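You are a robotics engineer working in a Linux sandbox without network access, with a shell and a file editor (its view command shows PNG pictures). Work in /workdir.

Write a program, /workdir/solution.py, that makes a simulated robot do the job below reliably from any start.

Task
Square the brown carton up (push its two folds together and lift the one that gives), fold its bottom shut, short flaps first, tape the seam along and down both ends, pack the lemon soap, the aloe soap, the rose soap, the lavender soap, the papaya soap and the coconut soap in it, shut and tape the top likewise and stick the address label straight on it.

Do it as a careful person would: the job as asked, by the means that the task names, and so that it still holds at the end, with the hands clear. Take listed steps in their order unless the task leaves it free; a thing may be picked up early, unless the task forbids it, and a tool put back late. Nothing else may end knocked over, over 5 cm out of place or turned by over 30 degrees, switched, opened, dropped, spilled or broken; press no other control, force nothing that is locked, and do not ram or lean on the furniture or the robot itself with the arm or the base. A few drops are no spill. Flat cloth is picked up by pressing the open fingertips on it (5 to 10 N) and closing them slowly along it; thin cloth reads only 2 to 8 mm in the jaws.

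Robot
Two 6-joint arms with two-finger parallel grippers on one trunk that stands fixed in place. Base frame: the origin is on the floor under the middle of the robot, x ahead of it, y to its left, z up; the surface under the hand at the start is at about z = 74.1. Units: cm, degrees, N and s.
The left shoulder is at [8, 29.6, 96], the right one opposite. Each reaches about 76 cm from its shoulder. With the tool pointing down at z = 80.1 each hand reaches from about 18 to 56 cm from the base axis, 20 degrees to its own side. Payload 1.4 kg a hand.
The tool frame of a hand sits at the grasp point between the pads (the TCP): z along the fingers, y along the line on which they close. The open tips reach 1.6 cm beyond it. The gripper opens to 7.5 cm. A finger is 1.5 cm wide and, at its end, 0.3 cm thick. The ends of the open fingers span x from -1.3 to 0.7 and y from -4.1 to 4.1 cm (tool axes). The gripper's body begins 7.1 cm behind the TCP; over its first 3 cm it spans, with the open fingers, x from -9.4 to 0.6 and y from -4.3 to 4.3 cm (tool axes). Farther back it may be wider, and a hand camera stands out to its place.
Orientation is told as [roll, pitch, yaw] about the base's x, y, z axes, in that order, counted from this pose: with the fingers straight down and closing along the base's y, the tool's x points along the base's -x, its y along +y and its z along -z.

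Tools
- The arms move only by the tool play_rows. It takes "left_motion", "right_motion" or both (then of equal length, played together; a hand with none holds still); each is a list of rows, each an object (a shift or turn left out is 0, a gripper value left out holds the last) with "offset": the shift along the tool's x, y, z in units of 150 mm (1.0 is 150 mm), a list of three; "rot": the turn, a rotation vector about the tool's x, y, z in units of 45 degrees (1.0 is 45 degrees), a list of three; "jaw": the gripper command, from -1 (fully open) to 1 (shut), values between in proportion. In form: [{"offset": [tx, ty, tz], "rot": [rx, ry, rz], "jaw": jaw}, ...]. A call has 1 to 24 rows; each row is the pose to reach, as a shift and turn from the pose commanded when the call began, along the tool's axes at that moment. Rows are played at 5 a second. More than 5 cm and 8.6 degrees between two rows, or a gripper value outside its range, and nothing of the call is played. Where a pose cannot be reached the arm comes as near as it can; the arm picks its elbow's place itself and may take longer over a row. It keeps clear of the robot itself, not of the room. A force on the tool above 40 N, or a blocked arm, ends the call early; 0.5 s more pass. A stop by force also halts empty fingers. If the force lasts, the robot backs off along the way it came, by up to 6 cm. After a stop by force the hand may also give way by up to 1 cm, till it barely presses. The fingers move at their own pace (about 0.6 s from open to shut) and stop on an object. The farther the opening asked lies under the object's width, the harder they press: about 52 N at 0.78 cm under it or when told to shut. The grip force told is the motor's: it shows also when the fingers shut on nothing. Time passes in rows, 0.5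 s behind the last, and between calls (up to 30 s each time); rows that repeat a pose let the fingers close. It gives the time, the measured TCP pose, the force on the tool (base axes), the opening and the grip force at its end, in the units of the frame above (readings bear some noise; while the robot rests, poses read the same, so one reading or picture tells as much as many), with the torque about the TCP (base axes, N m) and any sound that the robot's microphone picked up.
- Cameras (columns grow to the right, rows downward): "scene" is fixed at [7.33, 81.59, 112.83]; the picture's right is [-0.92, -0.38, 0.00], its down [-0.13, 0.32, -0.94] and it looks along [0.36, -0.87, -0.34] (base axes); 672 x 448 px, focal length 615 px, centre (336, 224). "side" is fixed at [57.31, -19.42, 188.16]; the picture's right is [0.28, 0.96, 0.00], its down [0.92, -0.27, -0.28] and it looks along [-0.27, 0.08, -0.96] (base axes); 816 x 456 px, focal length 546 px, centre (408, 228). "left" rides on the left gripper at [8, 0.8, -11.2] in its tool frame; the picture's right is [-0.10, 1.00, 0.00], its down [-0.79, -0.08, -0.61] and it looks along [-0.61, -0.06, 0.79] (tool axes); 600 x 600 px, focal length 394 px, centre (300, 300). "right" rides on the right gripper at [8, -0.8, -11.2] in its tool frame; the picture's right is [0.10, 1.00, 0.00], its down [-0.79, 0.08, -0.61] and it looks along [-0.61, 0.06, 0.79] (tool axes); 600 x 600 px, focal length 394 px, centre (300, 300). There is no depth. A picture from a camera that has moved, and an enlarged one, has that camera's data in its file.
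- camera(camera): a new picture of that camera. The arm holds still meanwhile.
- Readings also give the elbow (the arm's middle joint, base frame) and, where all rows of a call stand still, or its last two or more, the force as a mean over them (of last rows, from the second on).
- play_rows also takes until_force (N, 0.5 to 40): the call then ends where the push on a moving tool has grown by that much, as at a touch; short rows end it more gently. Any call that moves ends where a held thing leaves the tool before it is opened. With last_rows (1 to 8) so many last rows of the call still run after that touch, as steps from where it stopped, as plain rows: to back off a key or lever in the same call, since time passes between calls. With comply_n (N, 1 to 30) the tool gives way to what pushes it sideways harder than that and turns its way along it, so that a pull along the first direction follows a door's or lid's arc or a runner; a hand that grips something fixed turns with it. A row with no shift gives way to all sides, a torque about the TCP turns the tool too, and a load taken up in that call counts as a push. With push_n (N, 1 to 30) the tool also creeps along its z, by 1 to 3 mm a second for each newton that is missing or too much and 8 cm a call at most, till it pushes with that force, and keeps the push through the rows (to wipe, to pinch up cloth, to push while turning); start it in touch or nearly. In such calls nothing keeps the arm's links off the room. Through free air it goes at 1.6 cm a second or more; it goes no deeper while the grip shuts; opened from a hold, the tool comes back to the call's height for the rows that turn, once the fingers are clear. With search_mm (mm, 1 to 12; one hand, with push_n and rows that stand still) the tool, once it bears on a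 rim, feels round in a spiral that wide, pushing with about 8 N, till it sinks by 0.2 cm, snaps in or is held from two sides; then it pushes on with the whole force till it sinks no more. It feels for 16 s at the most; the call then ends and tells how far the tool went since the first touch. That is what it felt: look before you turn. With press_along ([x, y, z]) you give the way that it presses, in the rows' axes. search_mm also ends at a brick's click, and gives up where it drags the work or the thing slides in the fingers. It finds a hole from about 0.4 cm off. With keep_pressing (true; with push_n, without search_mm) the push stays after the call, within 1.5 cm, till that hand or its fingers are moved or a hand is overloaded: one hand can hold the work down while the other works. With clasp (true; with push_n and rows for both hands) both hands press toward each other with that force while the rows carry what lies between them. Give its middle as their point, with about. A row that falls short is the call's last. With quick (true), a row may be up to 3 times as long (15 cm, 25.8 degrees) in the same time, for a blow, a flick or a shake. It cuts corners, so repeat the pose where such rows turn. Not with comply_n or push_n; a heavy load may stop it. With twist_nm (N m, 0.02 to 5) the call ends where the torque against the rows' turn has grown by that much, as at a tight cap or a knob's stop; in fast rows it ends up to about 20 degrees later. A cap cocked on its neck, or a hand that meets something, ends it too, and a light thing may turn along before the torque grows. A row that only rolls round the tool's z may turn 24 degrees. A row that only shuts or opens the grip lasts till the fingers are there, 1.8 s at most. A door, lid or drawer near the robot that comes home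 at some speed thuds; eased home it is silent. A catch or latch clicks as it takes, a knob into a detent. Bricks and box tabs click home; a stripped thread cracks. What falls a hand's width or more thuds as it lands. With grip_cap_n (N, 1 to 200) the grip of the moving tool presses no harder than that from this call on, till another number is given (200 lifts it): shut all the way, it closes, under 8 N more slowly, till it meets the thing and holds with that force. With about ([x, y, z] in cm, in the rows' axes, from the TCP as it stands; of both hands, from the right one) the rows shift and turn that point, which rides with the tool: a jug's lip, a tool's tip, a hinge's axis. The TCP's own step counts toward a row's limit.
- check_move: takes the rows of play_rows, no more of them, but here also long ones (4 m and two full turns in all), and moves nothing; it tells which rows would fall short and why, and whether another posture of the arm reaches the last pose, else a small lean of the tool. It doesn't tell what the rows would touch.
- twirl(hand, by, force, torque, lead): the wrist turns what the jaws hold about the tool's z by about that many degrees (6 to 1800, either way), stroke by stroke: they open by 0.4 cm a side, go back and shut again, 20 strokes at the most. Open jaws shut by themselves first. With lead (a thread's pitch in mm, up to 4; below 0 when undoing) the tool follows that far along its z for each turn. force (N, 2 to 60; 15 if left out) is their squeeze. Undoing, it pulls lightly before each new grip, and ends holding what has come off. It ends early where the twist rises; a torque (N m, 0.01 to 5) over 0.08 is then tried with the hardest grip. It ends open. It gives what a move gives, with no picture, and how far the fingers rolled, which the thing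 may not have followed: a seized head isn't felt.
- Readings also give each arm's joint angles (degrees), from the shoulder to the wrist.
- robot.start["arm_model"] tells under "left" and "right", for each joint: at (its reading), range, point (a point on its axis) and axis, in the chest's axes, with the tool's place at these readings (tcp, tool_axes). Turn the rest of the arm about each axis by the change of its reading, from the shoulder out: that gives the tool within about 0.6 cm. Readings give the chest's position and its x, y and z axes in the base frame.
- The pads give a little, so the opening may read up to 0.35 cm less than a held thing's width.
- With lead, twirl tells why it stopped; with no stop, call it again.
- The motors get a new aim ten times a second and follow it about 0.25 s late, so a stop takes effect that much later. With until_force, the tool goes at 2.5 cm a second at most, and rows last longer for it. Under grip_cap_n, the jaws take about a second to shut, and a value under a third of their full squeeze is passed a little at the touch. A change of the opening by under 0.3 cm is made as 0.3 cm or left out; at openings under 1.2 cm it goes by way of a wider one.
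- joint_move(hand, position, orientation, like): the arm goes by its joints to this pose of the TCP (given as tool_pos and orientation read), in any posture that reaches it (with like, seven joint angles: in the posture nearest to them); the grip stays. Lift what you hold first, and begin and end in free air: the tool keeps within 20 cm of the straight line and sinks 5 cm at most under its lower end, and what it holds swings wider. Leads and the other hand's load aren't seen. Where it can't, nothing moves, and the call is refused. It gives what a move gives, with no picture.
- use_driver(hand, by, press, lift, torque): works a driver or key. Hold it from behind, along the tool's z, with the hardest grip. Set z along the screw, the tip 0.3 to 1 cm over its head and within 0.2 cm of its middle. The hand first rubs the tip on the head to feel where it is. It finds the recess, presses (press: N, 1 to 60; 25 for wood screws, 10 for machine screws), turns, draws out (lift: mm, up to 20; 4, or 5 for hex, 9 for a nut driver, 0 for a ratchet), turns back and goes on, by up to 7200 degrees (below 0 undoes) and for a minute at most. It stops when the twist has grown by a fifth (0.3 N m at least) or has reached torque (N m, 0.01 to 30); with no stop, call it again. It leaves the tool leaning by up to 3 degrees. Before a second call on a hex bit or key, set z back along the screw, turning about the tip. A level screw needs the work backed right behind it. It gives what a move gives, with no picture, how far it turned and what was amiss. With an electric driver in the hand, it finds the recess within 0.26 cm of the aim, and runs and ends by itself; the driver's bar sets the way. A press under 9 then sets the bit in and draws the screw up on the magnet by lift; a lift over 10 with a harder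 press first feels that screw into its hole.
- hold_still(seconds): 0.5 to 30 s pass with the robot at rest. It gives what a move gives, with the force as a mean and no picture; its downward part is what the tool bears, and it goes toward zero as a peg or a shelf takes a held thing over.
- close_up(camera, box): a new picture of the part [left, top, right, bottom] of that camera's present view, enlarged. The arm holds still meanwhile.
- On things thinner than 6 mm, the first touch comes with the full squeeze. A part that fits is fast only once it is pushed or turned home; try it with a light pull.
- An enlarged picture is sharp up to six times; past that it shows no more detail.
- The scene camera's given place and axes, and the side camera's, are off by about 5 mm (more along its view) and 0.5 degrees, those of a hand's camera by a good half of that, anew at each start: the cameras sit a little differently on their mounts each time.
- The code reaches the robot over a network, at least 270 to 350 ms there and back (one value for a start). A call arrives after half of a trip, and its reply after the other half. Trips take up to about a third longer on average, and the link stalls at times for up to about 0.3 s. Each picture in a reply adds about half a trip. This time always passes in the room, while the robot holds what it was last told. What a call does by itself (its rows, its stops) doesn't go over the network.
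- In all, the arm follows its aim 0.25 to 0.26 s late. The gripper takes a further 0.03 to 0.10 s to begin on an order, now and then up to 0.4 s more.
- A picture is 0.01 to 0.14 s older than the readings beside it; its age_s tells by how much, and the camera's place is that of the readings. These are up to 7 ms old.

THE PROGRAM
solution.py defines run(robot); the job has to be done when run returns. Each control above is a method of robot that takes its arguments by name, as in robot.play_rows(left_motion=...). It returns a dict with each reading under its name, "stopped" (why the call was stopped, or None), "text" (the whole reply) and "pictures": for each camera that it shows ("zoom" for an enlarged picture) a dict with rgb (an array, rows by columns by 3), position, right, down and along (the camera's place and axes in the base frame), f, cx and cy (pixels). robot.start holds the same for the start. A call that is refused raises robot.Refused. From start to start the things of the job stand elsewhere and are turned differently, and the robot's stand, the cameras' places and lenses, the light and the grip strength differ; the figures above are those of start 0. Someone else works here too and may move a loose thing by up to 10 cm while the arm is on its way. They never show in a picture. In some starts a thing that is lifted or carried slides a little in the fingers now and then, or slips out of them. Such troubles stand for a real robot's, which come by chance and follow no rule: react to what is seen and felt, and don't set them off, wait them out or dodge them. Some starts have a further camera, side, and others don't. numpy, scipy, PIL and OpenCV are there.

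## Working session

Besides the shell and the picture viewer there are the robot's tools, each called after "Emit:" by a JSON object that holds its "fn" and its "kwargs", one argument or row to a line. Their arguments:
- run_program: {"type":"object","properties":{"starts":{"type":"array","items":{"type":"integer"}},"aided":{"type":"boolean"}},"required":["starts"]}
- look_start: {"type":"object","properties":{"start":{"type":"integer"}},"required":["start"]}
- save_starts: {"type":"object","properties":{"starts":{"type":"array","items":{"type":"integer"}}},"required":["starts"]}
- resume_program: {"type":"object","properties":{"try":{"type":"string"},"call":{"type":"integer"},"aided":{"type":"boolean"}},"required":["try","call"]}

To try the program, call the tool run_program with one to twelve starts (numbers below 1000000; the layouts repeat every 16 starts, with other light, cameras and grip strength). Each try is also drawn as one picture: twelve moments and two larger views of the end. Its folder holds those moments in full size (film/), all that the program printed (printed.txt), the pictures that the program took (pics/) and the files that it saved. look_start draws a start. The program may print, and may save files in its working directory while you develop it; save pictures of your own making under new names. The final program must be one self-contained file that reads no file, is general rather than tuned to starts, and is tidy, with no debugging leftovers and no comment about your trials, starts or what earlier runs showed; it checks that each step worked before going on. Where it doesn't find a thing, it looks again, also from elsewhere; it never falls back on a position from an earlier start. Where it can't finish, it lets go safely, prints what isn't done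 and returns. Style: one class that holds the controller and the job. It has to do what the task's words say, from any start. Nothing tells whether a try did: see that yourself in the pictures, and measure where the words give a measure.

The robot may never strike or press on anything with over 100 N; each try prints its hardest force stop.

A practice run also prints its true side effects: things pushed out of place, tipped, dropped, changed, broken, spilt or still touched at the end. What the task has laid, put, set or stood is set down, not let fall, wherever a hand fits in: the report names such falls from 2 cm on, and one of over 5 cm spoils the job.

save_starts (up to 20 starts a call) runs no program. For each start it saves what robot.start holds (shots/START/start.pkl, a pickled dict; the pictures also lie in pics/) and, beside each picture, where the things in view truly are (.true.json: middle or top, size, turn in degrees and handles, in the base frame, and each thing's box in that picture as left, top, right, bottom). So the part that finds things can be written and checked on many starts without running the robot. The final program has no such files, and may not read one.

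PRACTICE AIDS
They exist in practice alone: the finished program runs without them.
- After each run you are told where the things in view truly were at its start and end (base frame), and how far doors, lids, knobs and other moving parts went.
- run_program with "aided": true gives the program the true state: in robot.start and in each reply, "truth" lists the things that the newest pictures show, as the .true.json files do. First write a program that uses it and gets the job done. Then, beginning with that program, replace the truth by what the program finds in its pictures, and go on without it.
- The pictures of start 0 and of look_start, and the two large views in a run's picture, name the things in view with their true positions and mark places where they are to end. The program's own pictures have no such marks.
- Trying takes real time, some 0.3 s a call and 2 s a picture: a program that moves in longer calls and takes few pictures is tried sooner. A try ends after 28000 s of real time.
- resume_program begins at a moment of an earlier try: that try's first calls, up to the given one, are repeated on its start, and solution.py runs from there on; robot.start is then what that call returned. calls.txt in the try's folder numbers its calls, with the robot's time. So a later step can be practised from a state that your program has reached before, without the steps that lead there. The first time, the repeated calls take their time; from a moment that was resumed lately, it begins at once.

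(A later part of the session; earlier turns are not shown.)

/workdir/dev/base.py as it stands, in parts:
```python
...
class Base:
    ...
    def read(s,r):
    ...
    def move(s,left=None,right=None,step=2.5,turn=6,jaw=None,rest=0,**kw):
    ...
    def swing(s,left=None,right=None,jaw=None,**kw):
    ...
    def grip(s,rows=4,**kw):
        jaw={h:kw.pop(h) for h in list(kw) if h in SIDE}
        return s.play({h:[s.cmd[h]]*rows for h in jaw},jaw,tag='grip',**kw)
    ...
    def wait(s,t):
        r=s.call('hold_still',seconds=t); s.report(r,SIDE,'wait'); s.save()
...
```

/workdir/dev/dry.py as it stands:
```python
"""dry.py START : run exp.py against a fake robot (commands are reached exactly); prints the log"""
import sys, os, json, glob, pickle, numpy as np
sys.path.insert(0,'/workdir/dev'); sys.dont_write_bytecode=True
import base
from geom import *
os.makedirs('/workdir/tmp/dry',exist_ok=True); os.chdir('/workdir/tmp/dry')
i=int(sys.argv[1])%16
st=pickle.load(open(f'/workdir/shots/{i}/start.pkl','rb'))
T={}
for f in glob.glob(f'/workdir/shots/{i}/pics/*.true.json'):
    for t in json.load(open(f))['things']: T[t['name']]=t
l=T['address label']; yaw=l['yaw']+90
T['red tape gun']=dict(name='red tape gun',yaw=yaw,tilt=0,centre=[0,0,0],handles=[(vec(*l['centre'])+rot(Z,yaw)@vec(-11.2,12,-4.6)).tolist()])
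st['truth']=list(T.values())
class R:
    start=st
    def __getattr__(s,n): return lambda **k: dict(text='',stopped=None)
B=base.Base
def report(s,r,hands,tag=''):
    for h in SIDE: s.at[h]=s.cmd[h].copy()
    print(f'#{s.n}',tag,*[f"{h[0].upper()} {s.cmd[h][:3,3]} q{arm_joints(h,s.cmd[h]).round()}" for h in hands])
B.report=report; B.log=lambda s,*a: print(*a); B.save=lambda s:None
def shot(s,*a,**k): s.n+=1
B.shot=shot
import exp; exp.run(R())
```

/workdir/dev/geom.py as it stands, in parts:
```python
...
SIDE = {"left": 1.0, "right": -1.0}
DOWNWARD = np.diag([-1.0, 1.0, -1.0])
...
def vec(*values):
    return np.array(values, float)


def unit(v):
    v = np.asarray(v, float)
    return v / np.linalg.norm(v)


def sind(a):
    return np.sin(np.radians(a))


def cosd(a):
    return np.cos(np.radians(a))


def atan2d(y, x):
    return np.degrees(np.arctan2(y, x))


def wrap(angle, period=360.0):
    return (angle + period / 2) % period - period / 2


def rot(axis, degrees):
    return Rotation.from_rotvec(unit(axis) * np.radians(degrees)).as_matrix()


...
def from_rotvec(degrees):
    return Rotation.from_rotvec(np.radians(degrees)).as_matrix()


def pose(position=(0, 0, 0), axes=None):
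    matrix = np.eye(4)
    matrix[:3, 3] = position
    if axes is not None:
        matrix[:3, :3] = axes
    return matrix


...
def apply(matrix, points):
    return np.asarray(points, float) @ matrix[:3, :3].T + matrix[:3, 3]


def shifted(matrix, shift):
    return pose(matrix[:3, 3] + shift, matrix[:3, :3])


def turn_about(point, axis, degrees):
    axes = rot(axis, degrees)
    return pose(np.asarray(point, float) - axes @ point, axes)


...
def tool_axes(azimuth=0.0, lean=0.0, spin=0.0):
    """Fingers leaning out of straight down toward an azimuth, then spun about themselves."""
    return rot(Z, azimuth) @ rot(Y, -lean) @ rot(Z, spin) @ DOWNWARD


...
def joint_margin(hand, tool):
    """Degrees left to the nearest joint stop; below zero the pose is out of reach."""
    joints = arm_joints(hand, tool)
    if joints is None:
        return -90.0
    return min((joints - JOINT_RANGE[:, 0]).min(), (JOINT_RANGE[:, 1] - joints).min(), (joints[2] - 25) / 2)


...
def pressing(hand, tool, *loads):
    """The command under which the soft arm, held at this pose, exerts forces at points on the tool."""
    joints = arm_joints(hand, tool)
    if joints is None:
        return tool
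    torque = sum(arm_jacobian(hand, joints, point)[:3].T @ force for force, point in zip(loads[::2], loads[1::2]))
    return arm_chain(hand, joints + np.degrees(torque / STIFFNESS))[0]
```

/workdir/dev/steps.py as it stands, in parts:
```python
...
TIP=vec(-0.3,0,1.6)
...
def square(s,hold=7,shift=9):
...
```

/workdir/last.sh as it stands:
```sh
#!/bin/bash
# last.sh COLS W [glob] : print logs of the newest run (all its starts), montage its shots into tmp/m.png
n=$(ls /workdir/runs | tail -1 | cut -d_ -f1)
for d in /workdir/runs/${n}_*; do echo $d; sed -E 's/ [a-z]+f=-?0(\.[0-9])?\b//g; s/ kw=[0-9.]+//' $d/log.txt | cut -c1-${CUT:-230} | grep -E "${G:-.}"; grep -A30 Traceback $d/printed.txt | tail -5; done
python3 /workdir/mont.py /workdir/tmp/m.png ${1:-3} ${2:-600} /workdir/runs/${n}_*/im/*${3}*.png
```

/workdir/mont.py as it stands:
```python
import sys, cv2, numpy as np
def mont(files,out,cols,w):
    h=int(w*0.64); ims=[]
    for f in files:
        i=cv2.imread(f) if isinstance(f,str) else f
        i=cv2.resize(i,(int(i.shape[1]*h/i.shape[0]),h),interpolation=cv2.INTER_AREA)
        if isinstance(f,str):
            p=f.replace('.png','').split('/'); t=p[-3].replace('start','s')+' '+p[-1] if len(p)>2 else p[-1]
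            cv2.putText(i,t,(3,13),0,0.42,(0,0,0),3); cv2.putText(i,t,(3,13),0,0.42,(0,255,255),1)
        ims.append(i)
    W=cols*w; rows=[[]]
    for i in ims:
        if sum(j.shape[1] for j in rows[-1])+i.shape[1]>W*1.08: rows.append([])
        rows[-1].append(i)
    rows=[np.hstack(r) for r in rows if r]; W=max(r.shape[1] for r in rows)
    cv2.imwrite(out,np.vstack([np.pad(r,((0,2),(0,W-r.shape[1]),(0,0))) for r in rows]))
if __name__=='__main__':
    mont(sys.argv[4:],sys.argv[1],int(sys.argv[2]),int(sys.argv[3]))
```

View /workdir/tmp/m.png

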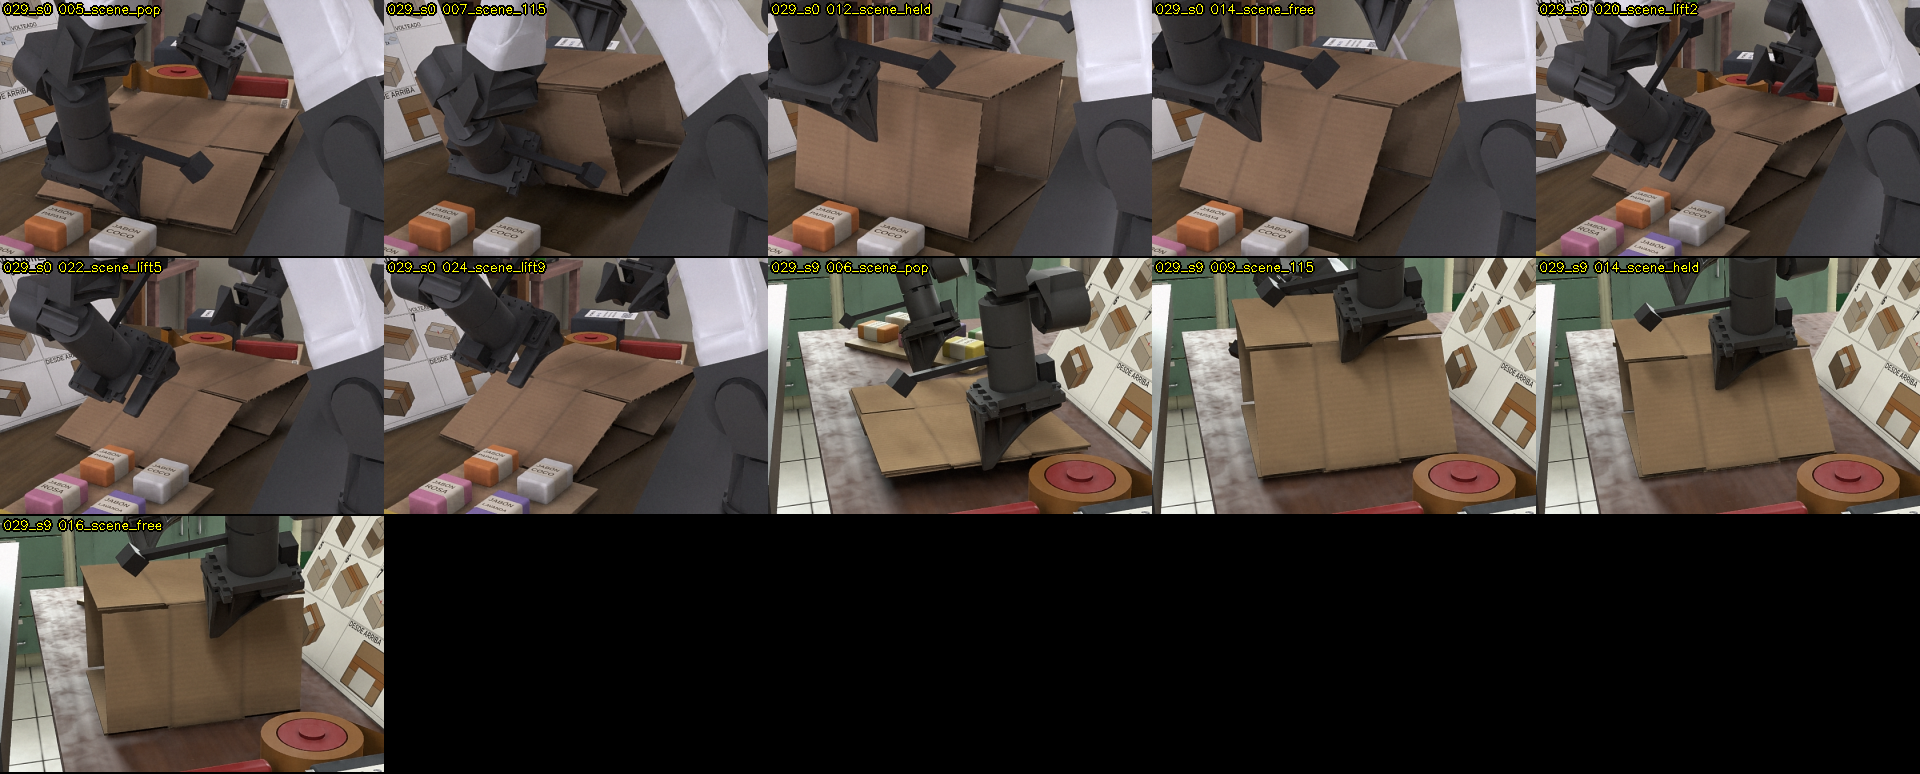

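```bash
cd /workdir
cat > dev/exp.py <<'EOF'
from steps import *
def run(robot):
    s=Base(robot,('029_start9',17))
    zt=s.mem['zt']; yaw=2; F=pose((39.5,-10.4,zt),rot(Z,yaw))
    def clasp(h,c,psi,gap=0,f=0,beta=45):
        sg=SIDE[h]; R=rot(Z,yaw)
        A=R@rot(Y,psi)@rot(X,-sg*(90-beta))@rot(Z,sg*86)@DOWNWARD
        p=vec(*c)+R@vec(0,sg*(11.36+.4+gap),0)
        return pressing(h,pose(p-A@TIP,A),-sg*f*R[:,1],TIP)
    def both(*a,**k): return {h:clasp(h,*a,**k) for h in SIDE}
    c=apply(F,(0,0,8.3)); p0=-10
    s.swing(**both(c+10*Z,p0,5),jaw={'left':6,'right':6})
    s.move(**both(c,p0,2.5))
    s.move(**both(c,p0,0,9),step=.7,rest=2)
    s.shot('scene',c,20,f'clasp')
    for dz in (2,5,9):
        s.move(**both(c+dz*vec(0,.5,1),p0,0,9),step=.7,rest=3)
        s.shot('scene',c,20,f'lift{dz}')
EOF
python3 dev/dry.py 9 2>&1| grep -E "margin|Error"
```

```text
(no output)
```

Emit:
{"fn": "resume_program", "kwargs": {
  "try": "029_start9",
  "call": 17,
  "aided": true
}}

```text
start 9: the program ran to its end; ended at 64 s after 10 calls; force stops 1, the hardest at 40 N; side effects: none; picture: runs/030_start9/film.png
truly, at the start (base frame, cm): brown carton middle [39.3, -3.3, 74.2], turned -87.0 degrees; lemon soap middle [47.9, 20.5, 76.7], turned 42.0 degrees; brown carton inside top [34.9, -3.5, 82.4], turned -87.0 degrees; aloe soap middle [54.1, 26.2, 76.7], turned 42.0 degrees; rose soap middle [40.7, 28.4, 76.7], turned 42.0 degrees; lavender soap middle [46.9, 34.0, 76.7], turned 42.0 degrees; papaya soap middle [33.5, 36.3, 76.7], turned 42.0 degrees; coconut soap middle [39.7, 41.9, 76.7], turned 42.0 degrees; address label middle [46.0, -53.9, 82.6], turned -87.0 degrees; brown carton left bottom flap middle [30.4, -0.7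, 74.9], turned to 0.0 degrees (shut 90.0, open 0.0); brown carton front bottom flap middle [30.2, -3.7, 74.2], turned to 0.0 degrees (shut 90.0, open 0.0); soap board middle [44.2, 30.8, 74.6], turned 42.0 degrees; brown carton left wall middle [39.2, -0.2, 74.9], turned to 2.0 degrees (shut 90.0, open 0.0); brown carton back bottom flap middle [31.1, -19.7, 75.2], turned to 0.0 degrees (shut 90.0, open 0.0); brown carton left top flap middle [47.9, 0.2, 74.9], turned to 0.0 degrees (shut 90.0, open 0.0); brown carton back wall middle [40.2, -19.2, 75.2], turned to 178.0 degrees (shut 90.0, open 0.0)
truly, at the end (base frame, cm): brown carton middle [39.1, -1.0, 74.2], turned -84.0 degrees; lemon soap middle [47.9, 20.5, 76.7], turned 42.0 degrees; aloe soap middle [54.1, 26.2, 76.7], turned 42.0 degrees; rose soap middle [40.7, 28.4, 76.7], turned 42.0 degrees; lavender soap middle [46.9, 34.0, 76.7], turned 42.0 degrees; papaya soap middle [33.5, 36.3, 76.7], turned 42.0 degrees; coconut soap middle [39.7, 41.9, 76.7], turned 42.0 degrees; address label middle [46.0, -53.9, 82.6], turned -87.0 degrees; brown carton back wall middle [39.5, -4.4, 90.2], turned to 102.4 degrees (shut 90.0, open 0.0); brown carton right wall middle [40.6, -13.8, 82.2], turned to 77.6 degrees (shut 90.0, open 0.0); brown carton left wall middle [38.0, 8.5, 82.3], turned to 77.6 degrees (shut 90.0, open 0.0); brown carton back bottom flap middle [30.4, -5.4, 90.2], turned to 0.1 degrees (shut 90.0, open 0.0); brown carton right bottom flap middle [31.9, -14.8, 82.2], turned to -0.0 degrees (shut 90.0, open 0.0); brown carton back top flap middle [48.6, -3.3, 90.2], turned to 0.1 degrees (shut 90.0, open 0.0); brown carton left bottom flap middle [29.3, 7.5, 82.3], turned to -0.0 degrees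 (shut 90.0, open 0.0); brown carton right top flap middle [49.2, -12.8, 82.2], turned to -0.0 degrees (shut 90.0, open 0.0)
truly, parts that move: brown carton left bottom flap turns from 90 (shut) to 0 (open) degrees: 0 at the start, 0 to 0 on the way, -0 at the end; brown carton front bottom flap turns from 90 (shut) to 0 (open) degrees: 0 at the start, 0 to 0.3 on the way, 0.3 at the end; brown carton left wall turns from 90 (shut) to 0 (open) degrees: 2 at the start, 2 to 134.2 on the way, 77.6 at the end; brown carton back bottom flap turns from 90 (shut) to 0 (open) degrees: 0 at the start, 0 to 0.1 on the way, 0.1 at the end; brown carton left top flap turns from 90 (shut) to 0 (open) degrees: 0 at the start, 0 to 0 on the way, -0 at the end; brown carton back wall turns from 90 (shut) to 0 (open) degrees: 178 at the start, 45.8 to 178 on the way, 102.4 at the end; brown carton right wall turns from 90 (shut) to 0 (open) degrees: 2 at the start, 2 to 134.2 on the way, 77.6 at the end; brown carton right bottom flap turns from 90 (shut) to 0 (open) degrees: -0 at the start, -0 to -0 on the way, -0 at the end
```

```bash
cd /workdir && CUT=170 ./last.sh 4 450
```

```text
/workdir/runs/030_start9
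#18 t=49.5  | L [38.8  7.5 93. ] e[ 0.2  0.2 -0.6] a1.9 F[1.1 0.3 0.6] w6.02 | R [ 40.  -28.1  93.8] e[ 0.2 -0.   0.2] a1.4 F[ 0.8 -0.1  0.9] w6.02
#19 t=51.4  | L [38.9  5.  84. ] e[0.2 0.3 0.3] a0.6 F[-0.5 -0.5  0.2] w6.02 | R [ 40.  -25.7  83.9] e[ 0.2 -0.1  0.3] a0.8 F[-0.2 -0.7  0. ] w6.02
#20 t=54.3  | L [38.3  0.6 85.2] e[-0.   0.6 -0.6] a2.4 F[-0.6  1.3  0.7] w6.02 | R [ 38.8 -21.4  83.9] e[ 0.1 -0.4 -0.9] a1.3 F[ 1.1 -2.1 -1. ] w6.02
#21 shot scene clasp: C[39.7, -6.1, 76.7] yaw-83.0 tilt13 lw=46.2 rw=46.2
#22 t=57.2  | L [38.2  1.4 86.5] e[-0.   0.3 -1.3] a2.5 F[ 0.2  0.9 -0.7] w5.99 | R [ 38.7 -20.4  85.9] e[-0.  -0.5 -0.9] a1.2 F[ 0.4 -1.7 -1.4] w6.02
#23 shot scene lift2: C[39.3, -5.3, 77.4] yaw-85.0 tilt17 lw=45.2 rw=45.2
#24 t=60.2  | L [38.   2.9 89.4] e[-0.2  0.3 -1.2] a2.5 F[ 0.   0.4 -0.7] w6.02 | R [ 38.7 -19.   88.9] e[-0.  -0.5 -0.9] a1.0 F[ 0.7 -1.4 -1. ] w6.02
#25 shot scene lift5: C[39.2, -3.1, 77.5] yaw-83.0 tilt18 lw=48.1 rw=48.1
#26 t=63.6  | L [38.   4.8 93.4] e[-0.1  0.  -1. ] a1.8 F[-0.1 -0.1 -0.7] w6.02 | R [ 38.6 -16.8  93.1] e[-0.2 -0.2 -0.8] a0.9 F[-0.1 -0.5 -0.8] w6.02
#27 shot scene lift9: C[39.1, -1.0, 74.2] yaw-84.0 tilt0 lw=77.6 rw=77.6
```

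```bash
cd /workdir
cat >> dev/steps.py <<'EOF'
def tool_at(p,z,y):
    z=unit(z); y=unit(y-(y@z)*z)
    return pose(p,np.c_[np.cross(y,z),y,z])
def stand(s,B0,goal,az,slant=18,a=25):
    zt=s.mem['zt']
    G=tool_at((3,8.2,-10.8),vec(-sind(a),0,cosd(a)),Y)
    def held(B,bend): return B@turn_about((0,8,-5),X,bend)@G
    g=held(B0,slant)
    s.swing(left=shifted(g@pose((0,0,-6)),(0,0,6)),right=pose((30,-32,zt+22),tool_axes(0,10)),jaw={'left':7.5})
    s.move(left=[shifted(g@pose((0,0,-6)),(0,0,-1.7)),shifted(g,(0,0,-1.7))],step=1.5)
    s.shot('scene',B0[:3,3],22,'at')
    s.move(left=g,step=.6,rest=3,jaw={'left':0})
    s.shot('scene',B0[:3,3],22,'grip')
    B1=pose((*goal,zt+13.1),rot(Z,az)@rot(Y,180))
    y0=atan2d(B0[1,0],B0[0,0]); y1=y0+wrap(az+180-y0)
    def at(t,k,clear):
        A=rot(Z,y0+k*(y1-y0)-90)@rot(Y,t)@np.c_[Y,Z,X]
        return pose((*(B0[:2,3]+t/90*(B1[:2,3]-B0[:2,3])),zt+8.3*cosd(t)+13.1*sind(t)+clear),A)
    s.move(left=[held(at(t,max(0,t-40)/100,min(1.5,t/10)),np.interp(t,[0,78],[slant,12])) for t in np.linspace(6,78,13)])
    s.shot('scene',B1[:3,3],22,'hang')
    s.move(left=[held(at(78,k,1.5),12) for k in np.linspace(.4,1,7)])
    s.move(left=[held(at(t,1,0),90-t) for t in (78,84,90)],step=.7,rest=1)
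    s.shot('scene',B1[:3,3],22,'down')
    s.grip(left=4)
    s.move(left=s.cmd['left']@pose((0,0,-7),rot(Y,10)))
    s.shot('scene',B1[:3,3],22,'free')
EOF
cat > dev/exp.py <<'EOF'
from steps import *
def run(robot):
    s=Base(robot,('029_start9',17))
    zt=s.mem['zt']
    B0=pose((39.5,-10.4,zt+8.3),rot(Z,2)@np.c_[Y,Z,X])
    stand(s,B0,(41,-6),-30)
EOF
python3 dev/dry.py 9 2>&1| tail -20
```

```text
#19  L [28.9 -7.8 90.6] q[ 79.  28. 129. -40. 142. -60.]
#21  L [28.9 -7.8 92.3] q[ 79.  24. 129. -36. 142. -60.]
  !! margin left -90.0 None
Traceback (most recent call last):
  File "/workdir/dev/dry.py", line 25, in <module>
    import exp; exp.run(R())
                ~~~~~~~^^^^^
  File "/workdir/dev/exp.py", line 6, in run
    stand(s,B0,(41,-6),-30)
    ~~~~~^^^^^^^^^^^^^^^^^^
  File "/workdir/dev/steps.py", line 53, in stand
    s.move(left=[held(at(t,max(0,t-40)/100,min(1.5,t/10)),np.interp(t,[0,78],[slant,12])) for t in np.linspace(6,78,13)])
    ~~~~~~^^^^^^^^^^^^^^^^^^^^^^^^^^^^^^^^^^^^^^^^^^^^^^^^^^^^^^^^^^^^^^^^^^^^^^^^^^^^^^^^^^^^^^^^^^^^^^^^^^^^^^^^^^^^^^^
  File "/workdir/dev/base.py", line 84, in move
    return s.play(paths,jaw,**kw)
           ~~~~~~^^^^^^^^^^^^^^^^
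  File "/workdir/dev/base.py", line 55, in play
    if m<-0.5: raise RuntimeError('unreachable')
               ^^^^^^^^^^^^^^^^^^^^^^^^^^^^^^^^^
RuntimeError: unreachable
```

```bash
cd /workdir && cat > tmp/s1.py <<'EOF'
import sys; sys.path.insert(0,'/workdir/dev')
from steps import *
import itertools
zt=74.3
def test(h,c0,y0,goal,dz,a,slant,u0,kp):
    sg=SIDE[h]
    G=tool_at((sg*u0,8.2,-10.8),vec(-sg*sind(a),0,cosd(a)),sg*Y)
    def held(B,bend): return B@turn_about((0,8,-5),X,bend)@G
    def at(t,k,clear):
        return pose((*(c0+min(1,t/50)*(goal-c0)),zt+8.3*cosd(t)+13.1*sind(t)+clear),rot(Z,y0+k*dz)@rot(Y,t)@np.c_[Y,Z,X])
    P=[held(at(t,min(1,t/78)**kp,min(1,t/10,(90-t)/5)),np.interp(t,[0,78,90],[slant,12,0])) for t in (0,20,40,60,78,90)]
    return min(joint_margin(h,p) for p in P),P
for h,dz in (('left',60),('left',0),('right',60),('right',0),('right',-120),('right',-60)):
  for c0,goal in (((39,-10),(38,-6)),((39,-10),(38,2)),((48,-8),(45,0))):
    best=max((test(h,vec(*c0),0,vec(*goal),dz,a,18,u0,kp)[0],a,u0,kp) for a in (-20,0,15,25,35,45) for u0 in (0,4) for kp in (.6,1,2))
    print(h,dz,c0,goal,np.round(best,1))
EOF
python3 tmp/s1.py
```

```text
left 60 (39, -10) (38, -6) [28.8 45.   0.   2. ]
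left 60 (39, -10) (38, 2) [32.3 35.   4.   2. ]
left 60 (48, -8) (45, 0) [27.3 45.   0.   1. ]
left 0 (39, -10) (38, -6) [13.8 45.   4.   2. ]
left 0 (39, -10) (38, 2) [19.6 45.   4.   2. ]
left 0 (48, -8) (45, 0) [-90.  45.   4.   2.]
right 60 (39, -10) (38, -6) [ -4.9 -20.    4.    2. ]
right 60 (39, -10) (38, 2) [-90.  45.   4.   2.]
right 60 (48, -8) (45, 0) [-90.  45.   4.   2.]
right 0 (39, -10) (38, -6) [-1.7 25.   0.   2. ]
right 0 (39, -10) (38, 2) [-2. 35.  0.  2.]
right 0 (48, -8) (45, 0) [-90.  45.   4.   2.]
right -120 (39, -10) (38, -6) [ 4.2 25.   0.   2. ]
right -120 (39, -10) (38, 2) [-2. 35.  0.  2.]
right -120 (48, -8) (45, 0) [10.4 45.   0.   2. ]
right -60 (39, -10) (38, -6) [11.1 15.   0.   2. ]
right -60 (39, -10) (38, 2) [ 4.2 25.   0.   2. ]
right -60 (48, -8) (45, 0) [12.8 35.   0.   2. ]
```

```bash
cd /workdir && python3 - <<'EOF'
p='dev/steps.py'; t=open(p).read()
t=t.replace("slant=18,a=25","slant=18,a=38").replace("B0[:2,3]+t/90*(B1","B0[:2,3]+min(1,t/50)*(B1").replace("at(t,max(0,t-40)/100,","at(t,(t/78)**2,")
t=t.replace("    s.move(left=[held(at(78,k,1.5),12) for k in np.linspace(.4,1,7)])\n","")
t=t.replace("s.move(left=s.cmd['left']@pose((0,0,-7),rot(Y,10)))","s.move(left=shifted(s.cmd['left']@pose((0,0,-4)),(0,0,4)))")
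open(p,'w').write(t)
EOF
sed -i 's/(41,-6),-30/(41,-3),-30/' dev/exp.py; python3 dev/dry.py 9 2>&1| tail -20
```

```text
#18  L [24.3 -4.2 99.7] q[ 84.  -2. 143. -31. 135. -64.] R [ 30. -32.  96.] q[ -4.  -6. 114.  62.  89.  -4.]
#19  L [28.9 -7.8 90.6] q[ 76.  25. 140. -57. 128. -68.]
#21  L [28.9 -7.8 92.3] q[ 76.  21. 139. -53. 128. -68.]
#23  L [ 42.2   3.3 103.5] q[38. 15. 81. 46. 94. -4.]
#24  L [ 41.9   4.5 102.4] q[36. 12. 86. 44. 94.  5.]
#26  L [42.5  5.6 97.9] q[34. 12. 97. 33. 93.  4.]
#28 grip L [42.5  5.6 97.9] q[34. 12. 97. 33. 93.  4.]
#29  L [ 40.4   6.8 105.1] q[35.  7. 86. 49. 93.  4.]
```

Emit:
{"fn": "resume_program", "kwargs": {
  "try": "029_start9",
  "call": 17,
  "aided": true
}}

```text
start 9: the program ran to its end; ended at 73 s after 13 calls; force stops 0; side effects: none; picture: runs/031_start9/film.png
truly, at the start (base frame, cm): brown carton middle [39.3, -3.3, 74.2], turned -87.0 degrees; lemon soap middle [47.9, 20.5, 76.7], turned 42.0 degrees; brown carton inside top [34.9, -3.5, 82.4], turned -87.0 degrees; aloe soap middle [54.1, 26.2, 76.7], turned 42.0 degrees; rose soap middle [40.7, 28.4, 76.7], turned 42.0 degrees; lavender soap middle [46.9, 34.0, 76.7], turned 42.0 degrees; papaya soap middle [33.5, 36.3, 76.7], turned 42.0 degrees; coconut soap middle [39.7, 41.9, 76.7], turned 42.0 degrees; address label middle [46.0, -53.9, 82.6], turned -87.0 degrees; brown carton left bottom flap middle [30.4, -0.7, 74.9], turned to 0.0 degrees (shut 90.0, open 0.0); brown carton front bottom flap middle [30.2, -3.7, 74.2], turned to 0.0 degrees (shut 90.0, open 0.0); soap board middle [44.2, 30.8, 74.6], turned 42.0 degrees; brown carton left wall middle [39.2, -0.2, 74.9], turned to 2.0 degrees (shut 90.0, open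 0.0); brown carton back bottom flap middle [31.1, -19.7, 75.2], turned to 0.0 degrees (shut 90.0, open 0.0); brown carton left top flap middle [47.9, 0.2, 74.9], turned to 0.0 degrees (shut 90.0, open 0.0); brown carton back wall middle [40.2, -19.2, 75.2], turned to 178.0 degrees (shut 90.0, open 0.0)
truly, at the end (base frame, cm): brown carton middle [37.0, -10.7, 87.2], turned -31.0 degrees; lemon soap middle [47.9, 20.5, 76.7], turned 42.0 degrees; brown carton inside top [41.3, -3.8, 91.6], turned -31.0 degrees; aloe soap middle [54.1, 26.2, 76.7], turned 42.0 degrees; rose soap middle [40.7, 28.4, 76.7], turned 42.0 degrees; lavender soap middle [46.9, 34.0, 76.7], turned 42.0 degrees; papaya soap middle [33.5, 36.3, 76.7], turned 42.0 degrees; address label middle [46.0, -53.9, 82.6], turned -87.0 degrees; brown carton back bottom flap middle [48.1, 1.2, 96.3], turned to 1.3 degrees (shut 90.0, open 0.0); brown carton left bottom flap middle [33.0, 1.1, 95.9], turned to -0.0 degrees (shut 90.0, open 0.0); brown carton front bottom flap middle [37.0, -10.7, 96.3], turned to 0.3 degrees (shut 90.0, open 0.0); brown carton left wall middle [33.0, 1.1, 87.2], turned to 78.4 degrees (shut 90.0, open 0.0); brown carton back wall middle [48.1, 1.3, 87.2], turned to 101.6 degrees (shut 90.0, open 0.0); brown carton right bottom flap middle [52.1, -10.6, 95.9], turned to -0.0 degrees (shut 90.0, open 0.0); red tape gun middle [43.6, -40.0, 78.0], turned 3.0 degrees; brown carton right wall middle [52.1, -10.6, 87.2], turned to 78.4 degrees (shut 90.0, open 0.0)
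truly, parts that move: brown carton left bottom flap turns from 90 (shut) to 0 (open) degrees: 0 at the start, 0 to 0 on the way, -0 at the end; brown carton front bottom flap turns from 90 (shut) to 0 (open) degrees: 0 at the start, 0 to 0.3 on the way, 0.3 at the end; brown carton left wall turns from 90 (shut) to 0 (open) degrees: 2 at the start, 2 to 90.5 on the way, 78.4 at the end; brown carton back bottom flap turns from 90 (shut) to 0 (open) degrees: 0 at the start, -7.5 to 2.4 on the way, 1.3 at the end; brown carton left top flap turns from 90 (shut) to 0 (open) degrees: 0 at the start, 0 to 0 on the way, -0 at the end; brown carton back wall turns from 90 (shut) to 0 (open) degrees: 178 at the start, 89.5 to 178 on the way, 101.6 at the end; brown carton right wall turns from 90 (shut) to 0 (open) degrees: 90.5 at the start, 64.6 to 90.5 on the way, 78.4 at the end; brown carton right bottom flap turns from 90 (shut) to 0 (open) degrees: -0 at the start, -0 to -0 on the way, -0 at the end
```

```bash
cd /workdir && CUT=170 ./last.sh 3 550
```

```text
/workdir/runs/031_start9
#18 t=51.9  | L [24.5 -4.5 99. ] e[ 0.2 -0.2 -0.7] a1.5 F[ 0.1 -0.7  0.6] w7.51 | R [ 30.2 -32.1  95.9] e[ 0.2 -0.1 -0.1] a1.3 F[ 1.5 -0.4  1.1] w0.0
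#19 t=54.8  | L [28.8 -7.3 90.1] e[-0.2  0.4 -0.5] a1.2 F[-1.  -0.1  0.3] w7.51
#20 shot scene at: C[39.4, -10.4, 74.2] yaw-87.0 tilt0 lw=75.9 rw=75.9
#21 t=57.5  | L [28.9 -7.8 91.9] e[ 0.  -0.  -0.4] a0.6 F[ 0.1  0.3 -0.6] w0.27
#22 shot scene grip: C[37.4, -7.9, 75.5] yaw-88.0 tilt7 kbf=-7.5 lw=64.6 rw=64.6
#23 t=63.7  | L [ 42.1   3.4 102.8] e[-0.1  0.1 -0.7] a2.5 F[-1.1  0.7 -1. ] w0.27
#24 t=65.0  | L [ 41.7   4.7 101.2] e[-0.2  0.1 -1.2] a3.6 F[ 1.7 -1.6 -0.3] w0.27
#25 shot scene hang: C[36.8, -10.7, 88.4] yaw-32.0 tilt84 kbf=-2.1 lw=78.9 rw=78.9
#26 t=68.5  | L [42.1  5.4 98.1] e[-0.4 -0.2  0.2] a1.3 F[-0.2 -0.7  4.4] w0.27
#27 shot scene down: C[37.0, -10.7, 87.2] yaw-31.0 tilt90 kbf=2.4 lw=78.4 rw=78.4
#28 t=70.9 grip | L [42.3  5.5 97.9] e[-0.2 -0.1 -0. ] a1.0 F[ 0.4 -0.5  1.1] w3.97
#29 t=72.6  | L [ 40.5   6.7 104. ] e[ 0.2 -0.1 -1. ] a1.6 F[ 0.2  0.  -0.5] w3.97
#30 shot scene free: C[37.0, -10.7, 87.2] yaw-31.0 tilt90 G[43.6, -40.0, 78.0] yaw3.0 tilt0 kbf=1.3 lw=78.4 rw=78.4
```

View /workdir/tmp/m.png

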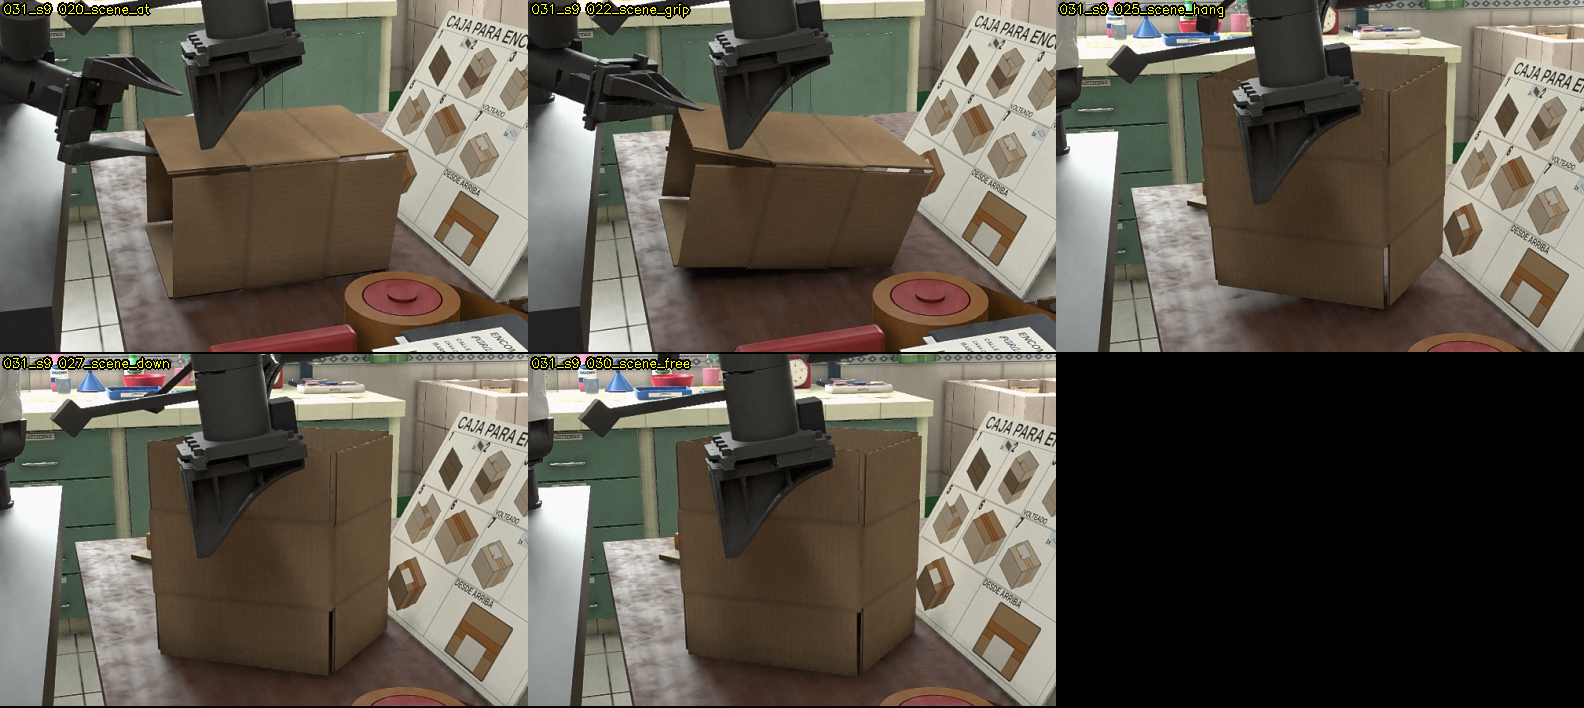

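```bash
cd /workdir
cat >> dev/steps.py <<'EOF'
def finger(h,S,p,lx,ly,yaw,f=None):
    """tip at p in frame S, fingers leaning lx toward +x and ly toward +y, hand yawed"""
    A=from_rotvec((ly,-lx,0))@rot(Z,yaw)@DOWNWARD
    T=S@pose(vec(*p)-A@TIP,A)
    return T if f is None else pressing(h,T,S[:3,:3]@vec(*f),TIP)
EOF
cat > dev/exp.py <<'EOF'
from steps import *
def run(robot):
    s=Base(robot,('031_start9',30))
    zt=s.mem['zt']; S=pose((42.55,-4.7,zt),rot(Z,-31)); s.mem['S']=S; mid=apply(S,(0,0,18))
    def short(t,r=6,up=0):
        o={}
        for h,sg in (('left',-1),('right',1)):
            p=(sg*(11-r*sind(t)+.7*cosd(t)),0,17.7+r*cosd(t)+.7*sind(t)+up)
            o[h]=finger(h,S,p,25,0,0) if h=='left' else finger(h,S,p,-10,np.interp(t,[0,90],[28,18]),75)
        return o
    def arc(a,b,**k):
        w=[short(t) for t in np.linspace(a,b,int(abs(b-a)/10)+2)]
        s.move(**{h:[x[h] for x in w] for h in SIDE},**k)
    s.move(right=shifted(s.cmd['right'],(0,0,8))@pose(axes=rot(Y,-15)))
    s.swing(**short(-25,up=5),jaw={'left':0,'right':0})
    arc(-25,90,step=1.2); s.shot('scene',mid,18,'90')
    arc(90,130,step=1.2); s.shot('scene',mid,18,'130')
    arc(130,165,step=1.2); s.shot('side',mid,18,'165')
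    s.wait(20)
    arc(165,60,step=3)
    s.move(**short(60,up=5))
    for w in (.5,1,2,4,8,16,30):
        s.shot('side',mid,18,'free'); s.wait(w)
EOF
python3 dev/dry.py 9 2>&1| tail -20 | head -14
```

```text
#31  R [ 30. -32. 104.] q[ -5. -19. 107.  67.  88.  -5.]
Traceback (most recent call last):
  File "/workdir/dev/dry.py", line 25, in <module>
    import exp; exp.run(R())
                ~~~~~~~^^^^^
  File "/workdir/dev/exp.py", line 15, in run
    s.swing(**short(-25,up=5),jaw={'left':0,'right':0})
    ~~~~~~~^^^^^^^^^^^^^^^^^^^^^^^^^^^^^^^^^^^^^^^^^^^^
  File "/workdir/dev/base.py", line 92, in swing
    paths={h:[arm_chain(h,a+(b-a)*j/k)[0] for j in range(k+1)] for h,(a,b) in ways.items()}
                             ~^~
TypeError: unsupported operand type(s) for -: 'NoneType' and 'float'
```

```bash
cd /workdir && sed -i 's/finger(h,S,p,-10,np.interp(t,\[0,90\],\[28,18\]),75)/finger(h,S,p,np.interp(t,[0,90],[8,0]),np.interp(t,[0,90],[38,18]),75)/; s/short(-25,up=5)/short(-25,up=4)/' dev/exp.py; python3 dev/dry.py 9 2>&1| tail -20 | head -14
```

```text
#31  R [ 30. -32. 104.] q[ -5. -19. 107.  67.  88.  -5.]
#32  L [ 29.6   3.1 102.2] q[50.  6. 89. 61. 98. 18.] R [ 53.8 -12.9 101.9] q[ 15.  32.  59.  54.  71. -23.]
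#33  L [37.5 -1.6 93.7] q[46. 26. 83. 47. 96. 14.] R [46.4 -7.9 93.8] q[ 27.  39.  61.  64.  81. -16.]
#35  L [36.6 -1.1 89.7] q[47. 25. 93. 37. 97. 14.] R [47.2 -8.4 89.8] q[ 26.  40.  68.  56.  80. -17.]
#37  L [34.2  0.3 87.4] q[ 48.  21. 104.  30.  97.  15.] R [49.6 -9.8 87.5] q[ 23.  46.  64.  55.  80. -20.]
#39 wait L [34.2  0.3 87.4] q[ 48.  21. 104.  30.  97.  15.] R [49.6 -9.8 87.5] q[ 23.  46.  64.  55.  80. -20.]
#40  L [36.5 -1.  96.6] q[47. 23. 81. 52. 97. 14.] R [47.2 -8.6 96.6] q[ 25.  32.  67.  59.  79. -17.]
#41  L [ 36.5  -1.  101.6] q[47. 24. 67. 64. 97. 14.] R [ 47.2  -8.6 101.6] q[ 25.  35.  50.  72.  79. -17.]
#43 wait L [ 36.5  -1.  101.6] q[47. 24. 67. 64. 97. 14.] R [ 47.2  -8.6 101.6] q[ 25.  35.  50.  72.  79. -17.]
#45 wait L [ 36.5  -1.  101.6] q[47. 24. 67. 64. 97. 14.] R [ 47.2  -8.6 101.6] q[ 25.  35.  50.  72.  79. -17.]
#47 wait L [ 36.5  -1.  101.6] q[47. 24. 67. 64. 97. 14.] R [ 47.2  -8.6 101.6] q[ 25.  35.  50.  72.  79. -17.]
#49 wait L [ 36.5  -1.  101.6] q[47. 24. 67. 64. 97. 14.] R [ 47.2  -8.6 101.6] q[ 25.  35.  50.  72.  79. -17.]
#51 wait L [ 36.5  -1.  101.6] q[47. 24. 67. 64. 97. 14.] R [ 47.2  -8.6 101.6] q[ 25.  35.  50.  72.  79. -17.]
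#53 wait L [ 36.5  -1.  101.6] q[47. 24. 67. 64. 97. 14.] R [ 47.2  -8.6 101.6] q[ 25.  35.  50.  72.  79. -17.]
```

```bash
cd /workdir && sed -i 's/130/120/g; s/165/142/g' dev/exp.py
```

```text
(no output)
```

Emit:
{"fn": "resume_program", "kwargs": {
  "try": "031_start9",
  "call": 30,
  "aided": true
}}

```text
start 9: the program ran to its end; ended at 184 s after 25 calls; force stops 0; side effects: soap carton left bottom is still touched; picture: runs/032_start9/film.png
truly, at the start (base frame, cm): brown carton middle [39.3, -3.3, 74.2], turned -87.0 degrees; lemon soap middle [47.9, 20.5, 76.7], turned 42.0 degrees; brown carton inside top [34.9, -3.5, 82.4], turned -87.0 degrees; aloe soap middle [54.1, 26.2, 76.7], turned 42.0 degrees; rose soap middle [40.7, 28.4, 76.7], turned 42.0 degrees; lavender soap middle [46.9, 34.0, 76.7], turned 42.0 degrees; papaya soap middle [33.5, 36.3, 76.7], turned 42.0 degrees; coconut soap middle [39.7, 41.9, 76.7], turned 42.0 degrees; address label middle [46.0, -53.9, 82.6], turned -87.0 degrees; brown carton left bottom flap middle [30.4, -0.7, 74.9], turned to 0.0 degrees (shut 90.0, open 0.0); brown carton front bottom flap middle [30.2, -3.7, 74.2], turned to 0.0 degrees (shut 90.0, open 0.0); soap board middle [44.2, 30.8, 74.6], turned 42.0 degrees; brown carton left wall middle [39.2, -0.2, 74.9], turned to 2.0 degrees (shut 90.0, open 0.0); brown carton back bottom flap middle [31.1, -19.7, 75.2], turned to 0.0 degrees (shut 90.0, open 0.0); brown carton left top flap middle [47.9, 0.2, 74.9], turned to 0.0 degrees (shut 90.0, open 0.0); brown carton back wall middle [40.2, -19.2, 75.2], turned to 178.0 degrees (shut 90.0, open 0.0)
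truly, at the end (base frame, cm): brown carton middle [39.8, -14.4, 87.2], turned 8.0 degrees; lemon soap middle [47.9, 20.5, 76.7], turned 42.0 degrees; brown carton inside top [38.7, -6.4, 91.6], turned 8.0 degrees; aloe soap middle [54.1, 26.2, 76.7], turned 42.0 degrees; rose soap middle [40.7, 28.4, 76.7], turned 42.0 degrees; lavender soap middle [46.9, 34.0, 76.7], turned 42.0 degrees; papaya soap middle [33.5, 36.3, 76.7], turned 42.0 degrees; coconut soap middle [39.7, 41.9, 76.7], turned 42.0 degrees; address label middle [46.0, -53.9, 82.6], turned -87.0 degrees; brown carton left bottom flap middle [33.0, -8.9, 95.9], turned to 8.6 degrees (shut 90.0, open 0.0); brown carton right bottom flap middle [54.2, -5.5, 95.9], turned to 6.3 degrees (shut 90.0, open 0.0); brown carton front bottom flap middle [39.8, -14.7, 96.3], turned to -4.2 degrees (shut 90.0, open 0.0); brown carton back bottom flap middle [47.2, 0.2, 96.3], turned to -1.8 degrees (shut 90.0, open 0.0); brown carton left wall middle [32.4, -8.6, 87.2], turned to 54.1 degrees (shut 90.0, open 0.0); brown carton right wall middle [54.6, -5.7, 87.2], turned to 54.1 degrees (shut 90.0, open 0.0); brown carton back wall middle [47.2, 0.1, 87.2], turned to 125.9 degrees (shut 90.0, open 0.0)
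truly, parts that move: brown carton left bottom flap turns from 90 (shut) to 0 (open) degrees: 0 at the start, 0 to 23.4 on the way, 8.6 at the end; brown carton front bottom flap turns from 90 (shut) to 0 (open) degrees: 0 at the start, -15.3 to 0.3 on the way, -4.2 at the end; brown carton left wall turns from 90 (shut) to 0 (open) degrees: 2 at the start, 2 to 90.5 on the way, 54.1 at the end; brown carton back bottom flap turns from 90 (shut) to 0 (open) degrees: 0 at the start, -14.6 to 2.4 on the way, -1.8 at the end; brown carton left top flap turns from 90 (shut) to 0 (open) degrees: 0 at the start, 0 to 0 on the way, -0 at the end; brown carton back wall turns from 90 (shut) to 0 (open) degrees: 178 at the start, 89.5 to 178 on the way, 125.9 at the end; brown carton right wall turns from 90 (shut) to 0 (open) degrees: 90.5 at the start, 30.4 to 90.5 on the way, 54.1 at the end; brown carton right bottom flap turns from 90 (shut) to 0 (open) degrees: -0 at the start, -0 to 21.5 on the way, 6.3 at the end
```

```bash
cd /workdir && CUT=190 ./last.sh 3 550 | grep -v " wait" | sed 's/G\[[^]]*\] yaw[-0-9.]* tilt[0-9]*//'; d=$(ls -d runs/*|tail -1); python3 mont.py tmp/m.png 3 550 $(ls $d/im/*.png | head -4) $(ls $d/im/*.png | tail -1)
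```

```text
/workdir/runs/032_start9
#31 t=74.9  | R [ 30.1 -32.1 103.4] e[ 0.  -0.1 -0.6] a1.3 F[-0.1 -0.3 -1.9] w0.0
#32 t=77.6  | L [ 30.    2.8 101.9] e[ 0.4 -0.3 -0.3] a0.5 F[ 1.7 -0.5  0.1] w0.0 | R [ 53.6 -13.4 102.1] e[-0.3 -0.5  0.2] a1.2 F[-2.2 -0.2 -1.9] w0.0
#33 t=81.7  | L [34.9  0.2 94.8] e[-2.6  1.9  1.1] a6.3 F[-6.6  3.6  6.7] w0.0 | R [50.8 -9.8 97.6] e[ 4.4 -1.9  3.8] a12.4 F[ 3.5 -4.6  5.8] w0.0
#34 shot scene 90: C[36.6, -12.6, 87.2] yaw-16.0 tilt90 fbf=-11 kbf=-9.1 lbf=23.4 lw=58.8 rbf=20.2 rw=58.8
#35 t=84.1  | L [35.7 -1.1 92.8] e[-1.4  0.3  2.2] a1.8 F[-7.4  3.7 12.1] w0.0 | R [51.5 -9.5 95.8] e[ 4.7 -1.4  5.1] a13.5 F[ 5.7 -3.6 10. ] w0.0
#36 shot scene 120: C[36.3, -13.1, 87.2] yaw-7.0 tilt90 fbf=-15.3 kbf=-14.6 lbf=22.4 lw=44.8 rbf=21.5 rw=44.8
#37 t=86.3  | L [35.7 -1.3 92.6] e[-0.3 -0.6  3.9] a2.9 F[-7.5  4.2 16.5] w0.0 | R [51.8 -9.7 94.3] e[ 3.9 -0.9  5.4] a12.2 F[ 2.9 -3.4 12.1] w0.0
#38 shot side 142: C[36.1, -12.7, 87.2] yaw-6.0 tilt90 fbf=-13 kbf=-14.1 lbf=18.5 lw=41.8 rbf=19.8 rw=41.8
#40 t=110.7  | L [35.5 -0.9 95.1] e[-0.9  0.1 -1.5] a3.7 F[-2.1  1.5 -0.5] w0.0 | R [48.  -8.8 96.2] e[ 0.8 -0.2 -0.4] a0.8 F[ 3.  -0.2 -0.6] w0.0
#41 t=111.9  | L [ 36.1  -1.1 101. ] e[-0.4 -0.1 -0.6] a1.4 F[-1.5  1.6 -1.8] w0.0 | R [ 47.3  -9.  102.2] e[ 0.1 -0.4  0.6] a1.3 F[-2.5 -1.5 -1.3] w0.0
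#42 shot side free: C[39.8, -14.4, 87.2] yaw8.0 tilt90 fbf=-4.3 kbf=-1.8 lbf=8.6 lw=54.1 rbf=6.3 rw=54.1
#44 shot side free: C[39.8, -14.4, 87.2] yaw8.0 tilt90 fbf=-4.3 kbf=-1.8 lbf=8.6 lw=54.1 rbf=6.3 rw=54.1
#46 shot side free: C[39.8, -14.4, 87.2] yaw8.0 tilt90 fbf=-4.3 kbf=-1.8 lbf=8.6 lw=54.1 rbf=6.3 rw=54.1
#48 shot side free: C[39.8, -14.4, 87.2] yaw8.0 tilt90 fbf=-4.3 kbf=-1.8 lbf=8.6 lw=54.1 rbf=6.3 rw=54.1
#50 shot side free: C[39.8, -14.4, 87.2] yaw8.0 tilt90 fbf=-4.3 kbf=-1.8 lbf=8.6 lw=54.1 rbf=6.3 rw=54.1
#52 shot side free: C[39.8, -14.4, 87.2] yaw8.0 tilt90 fbf=-4.3 kbf=-1.8 lbf=8.6 lw=54.1 rbf=6.3 rw=54.1
#54 shot side free: C[39.8, -14.4, 87.2] yaw8.0 tilt90 fbf=-4.3 kbf=-1.8 lbf=8.6 lw=54.1 rbf=6.3 rw=54.1
```

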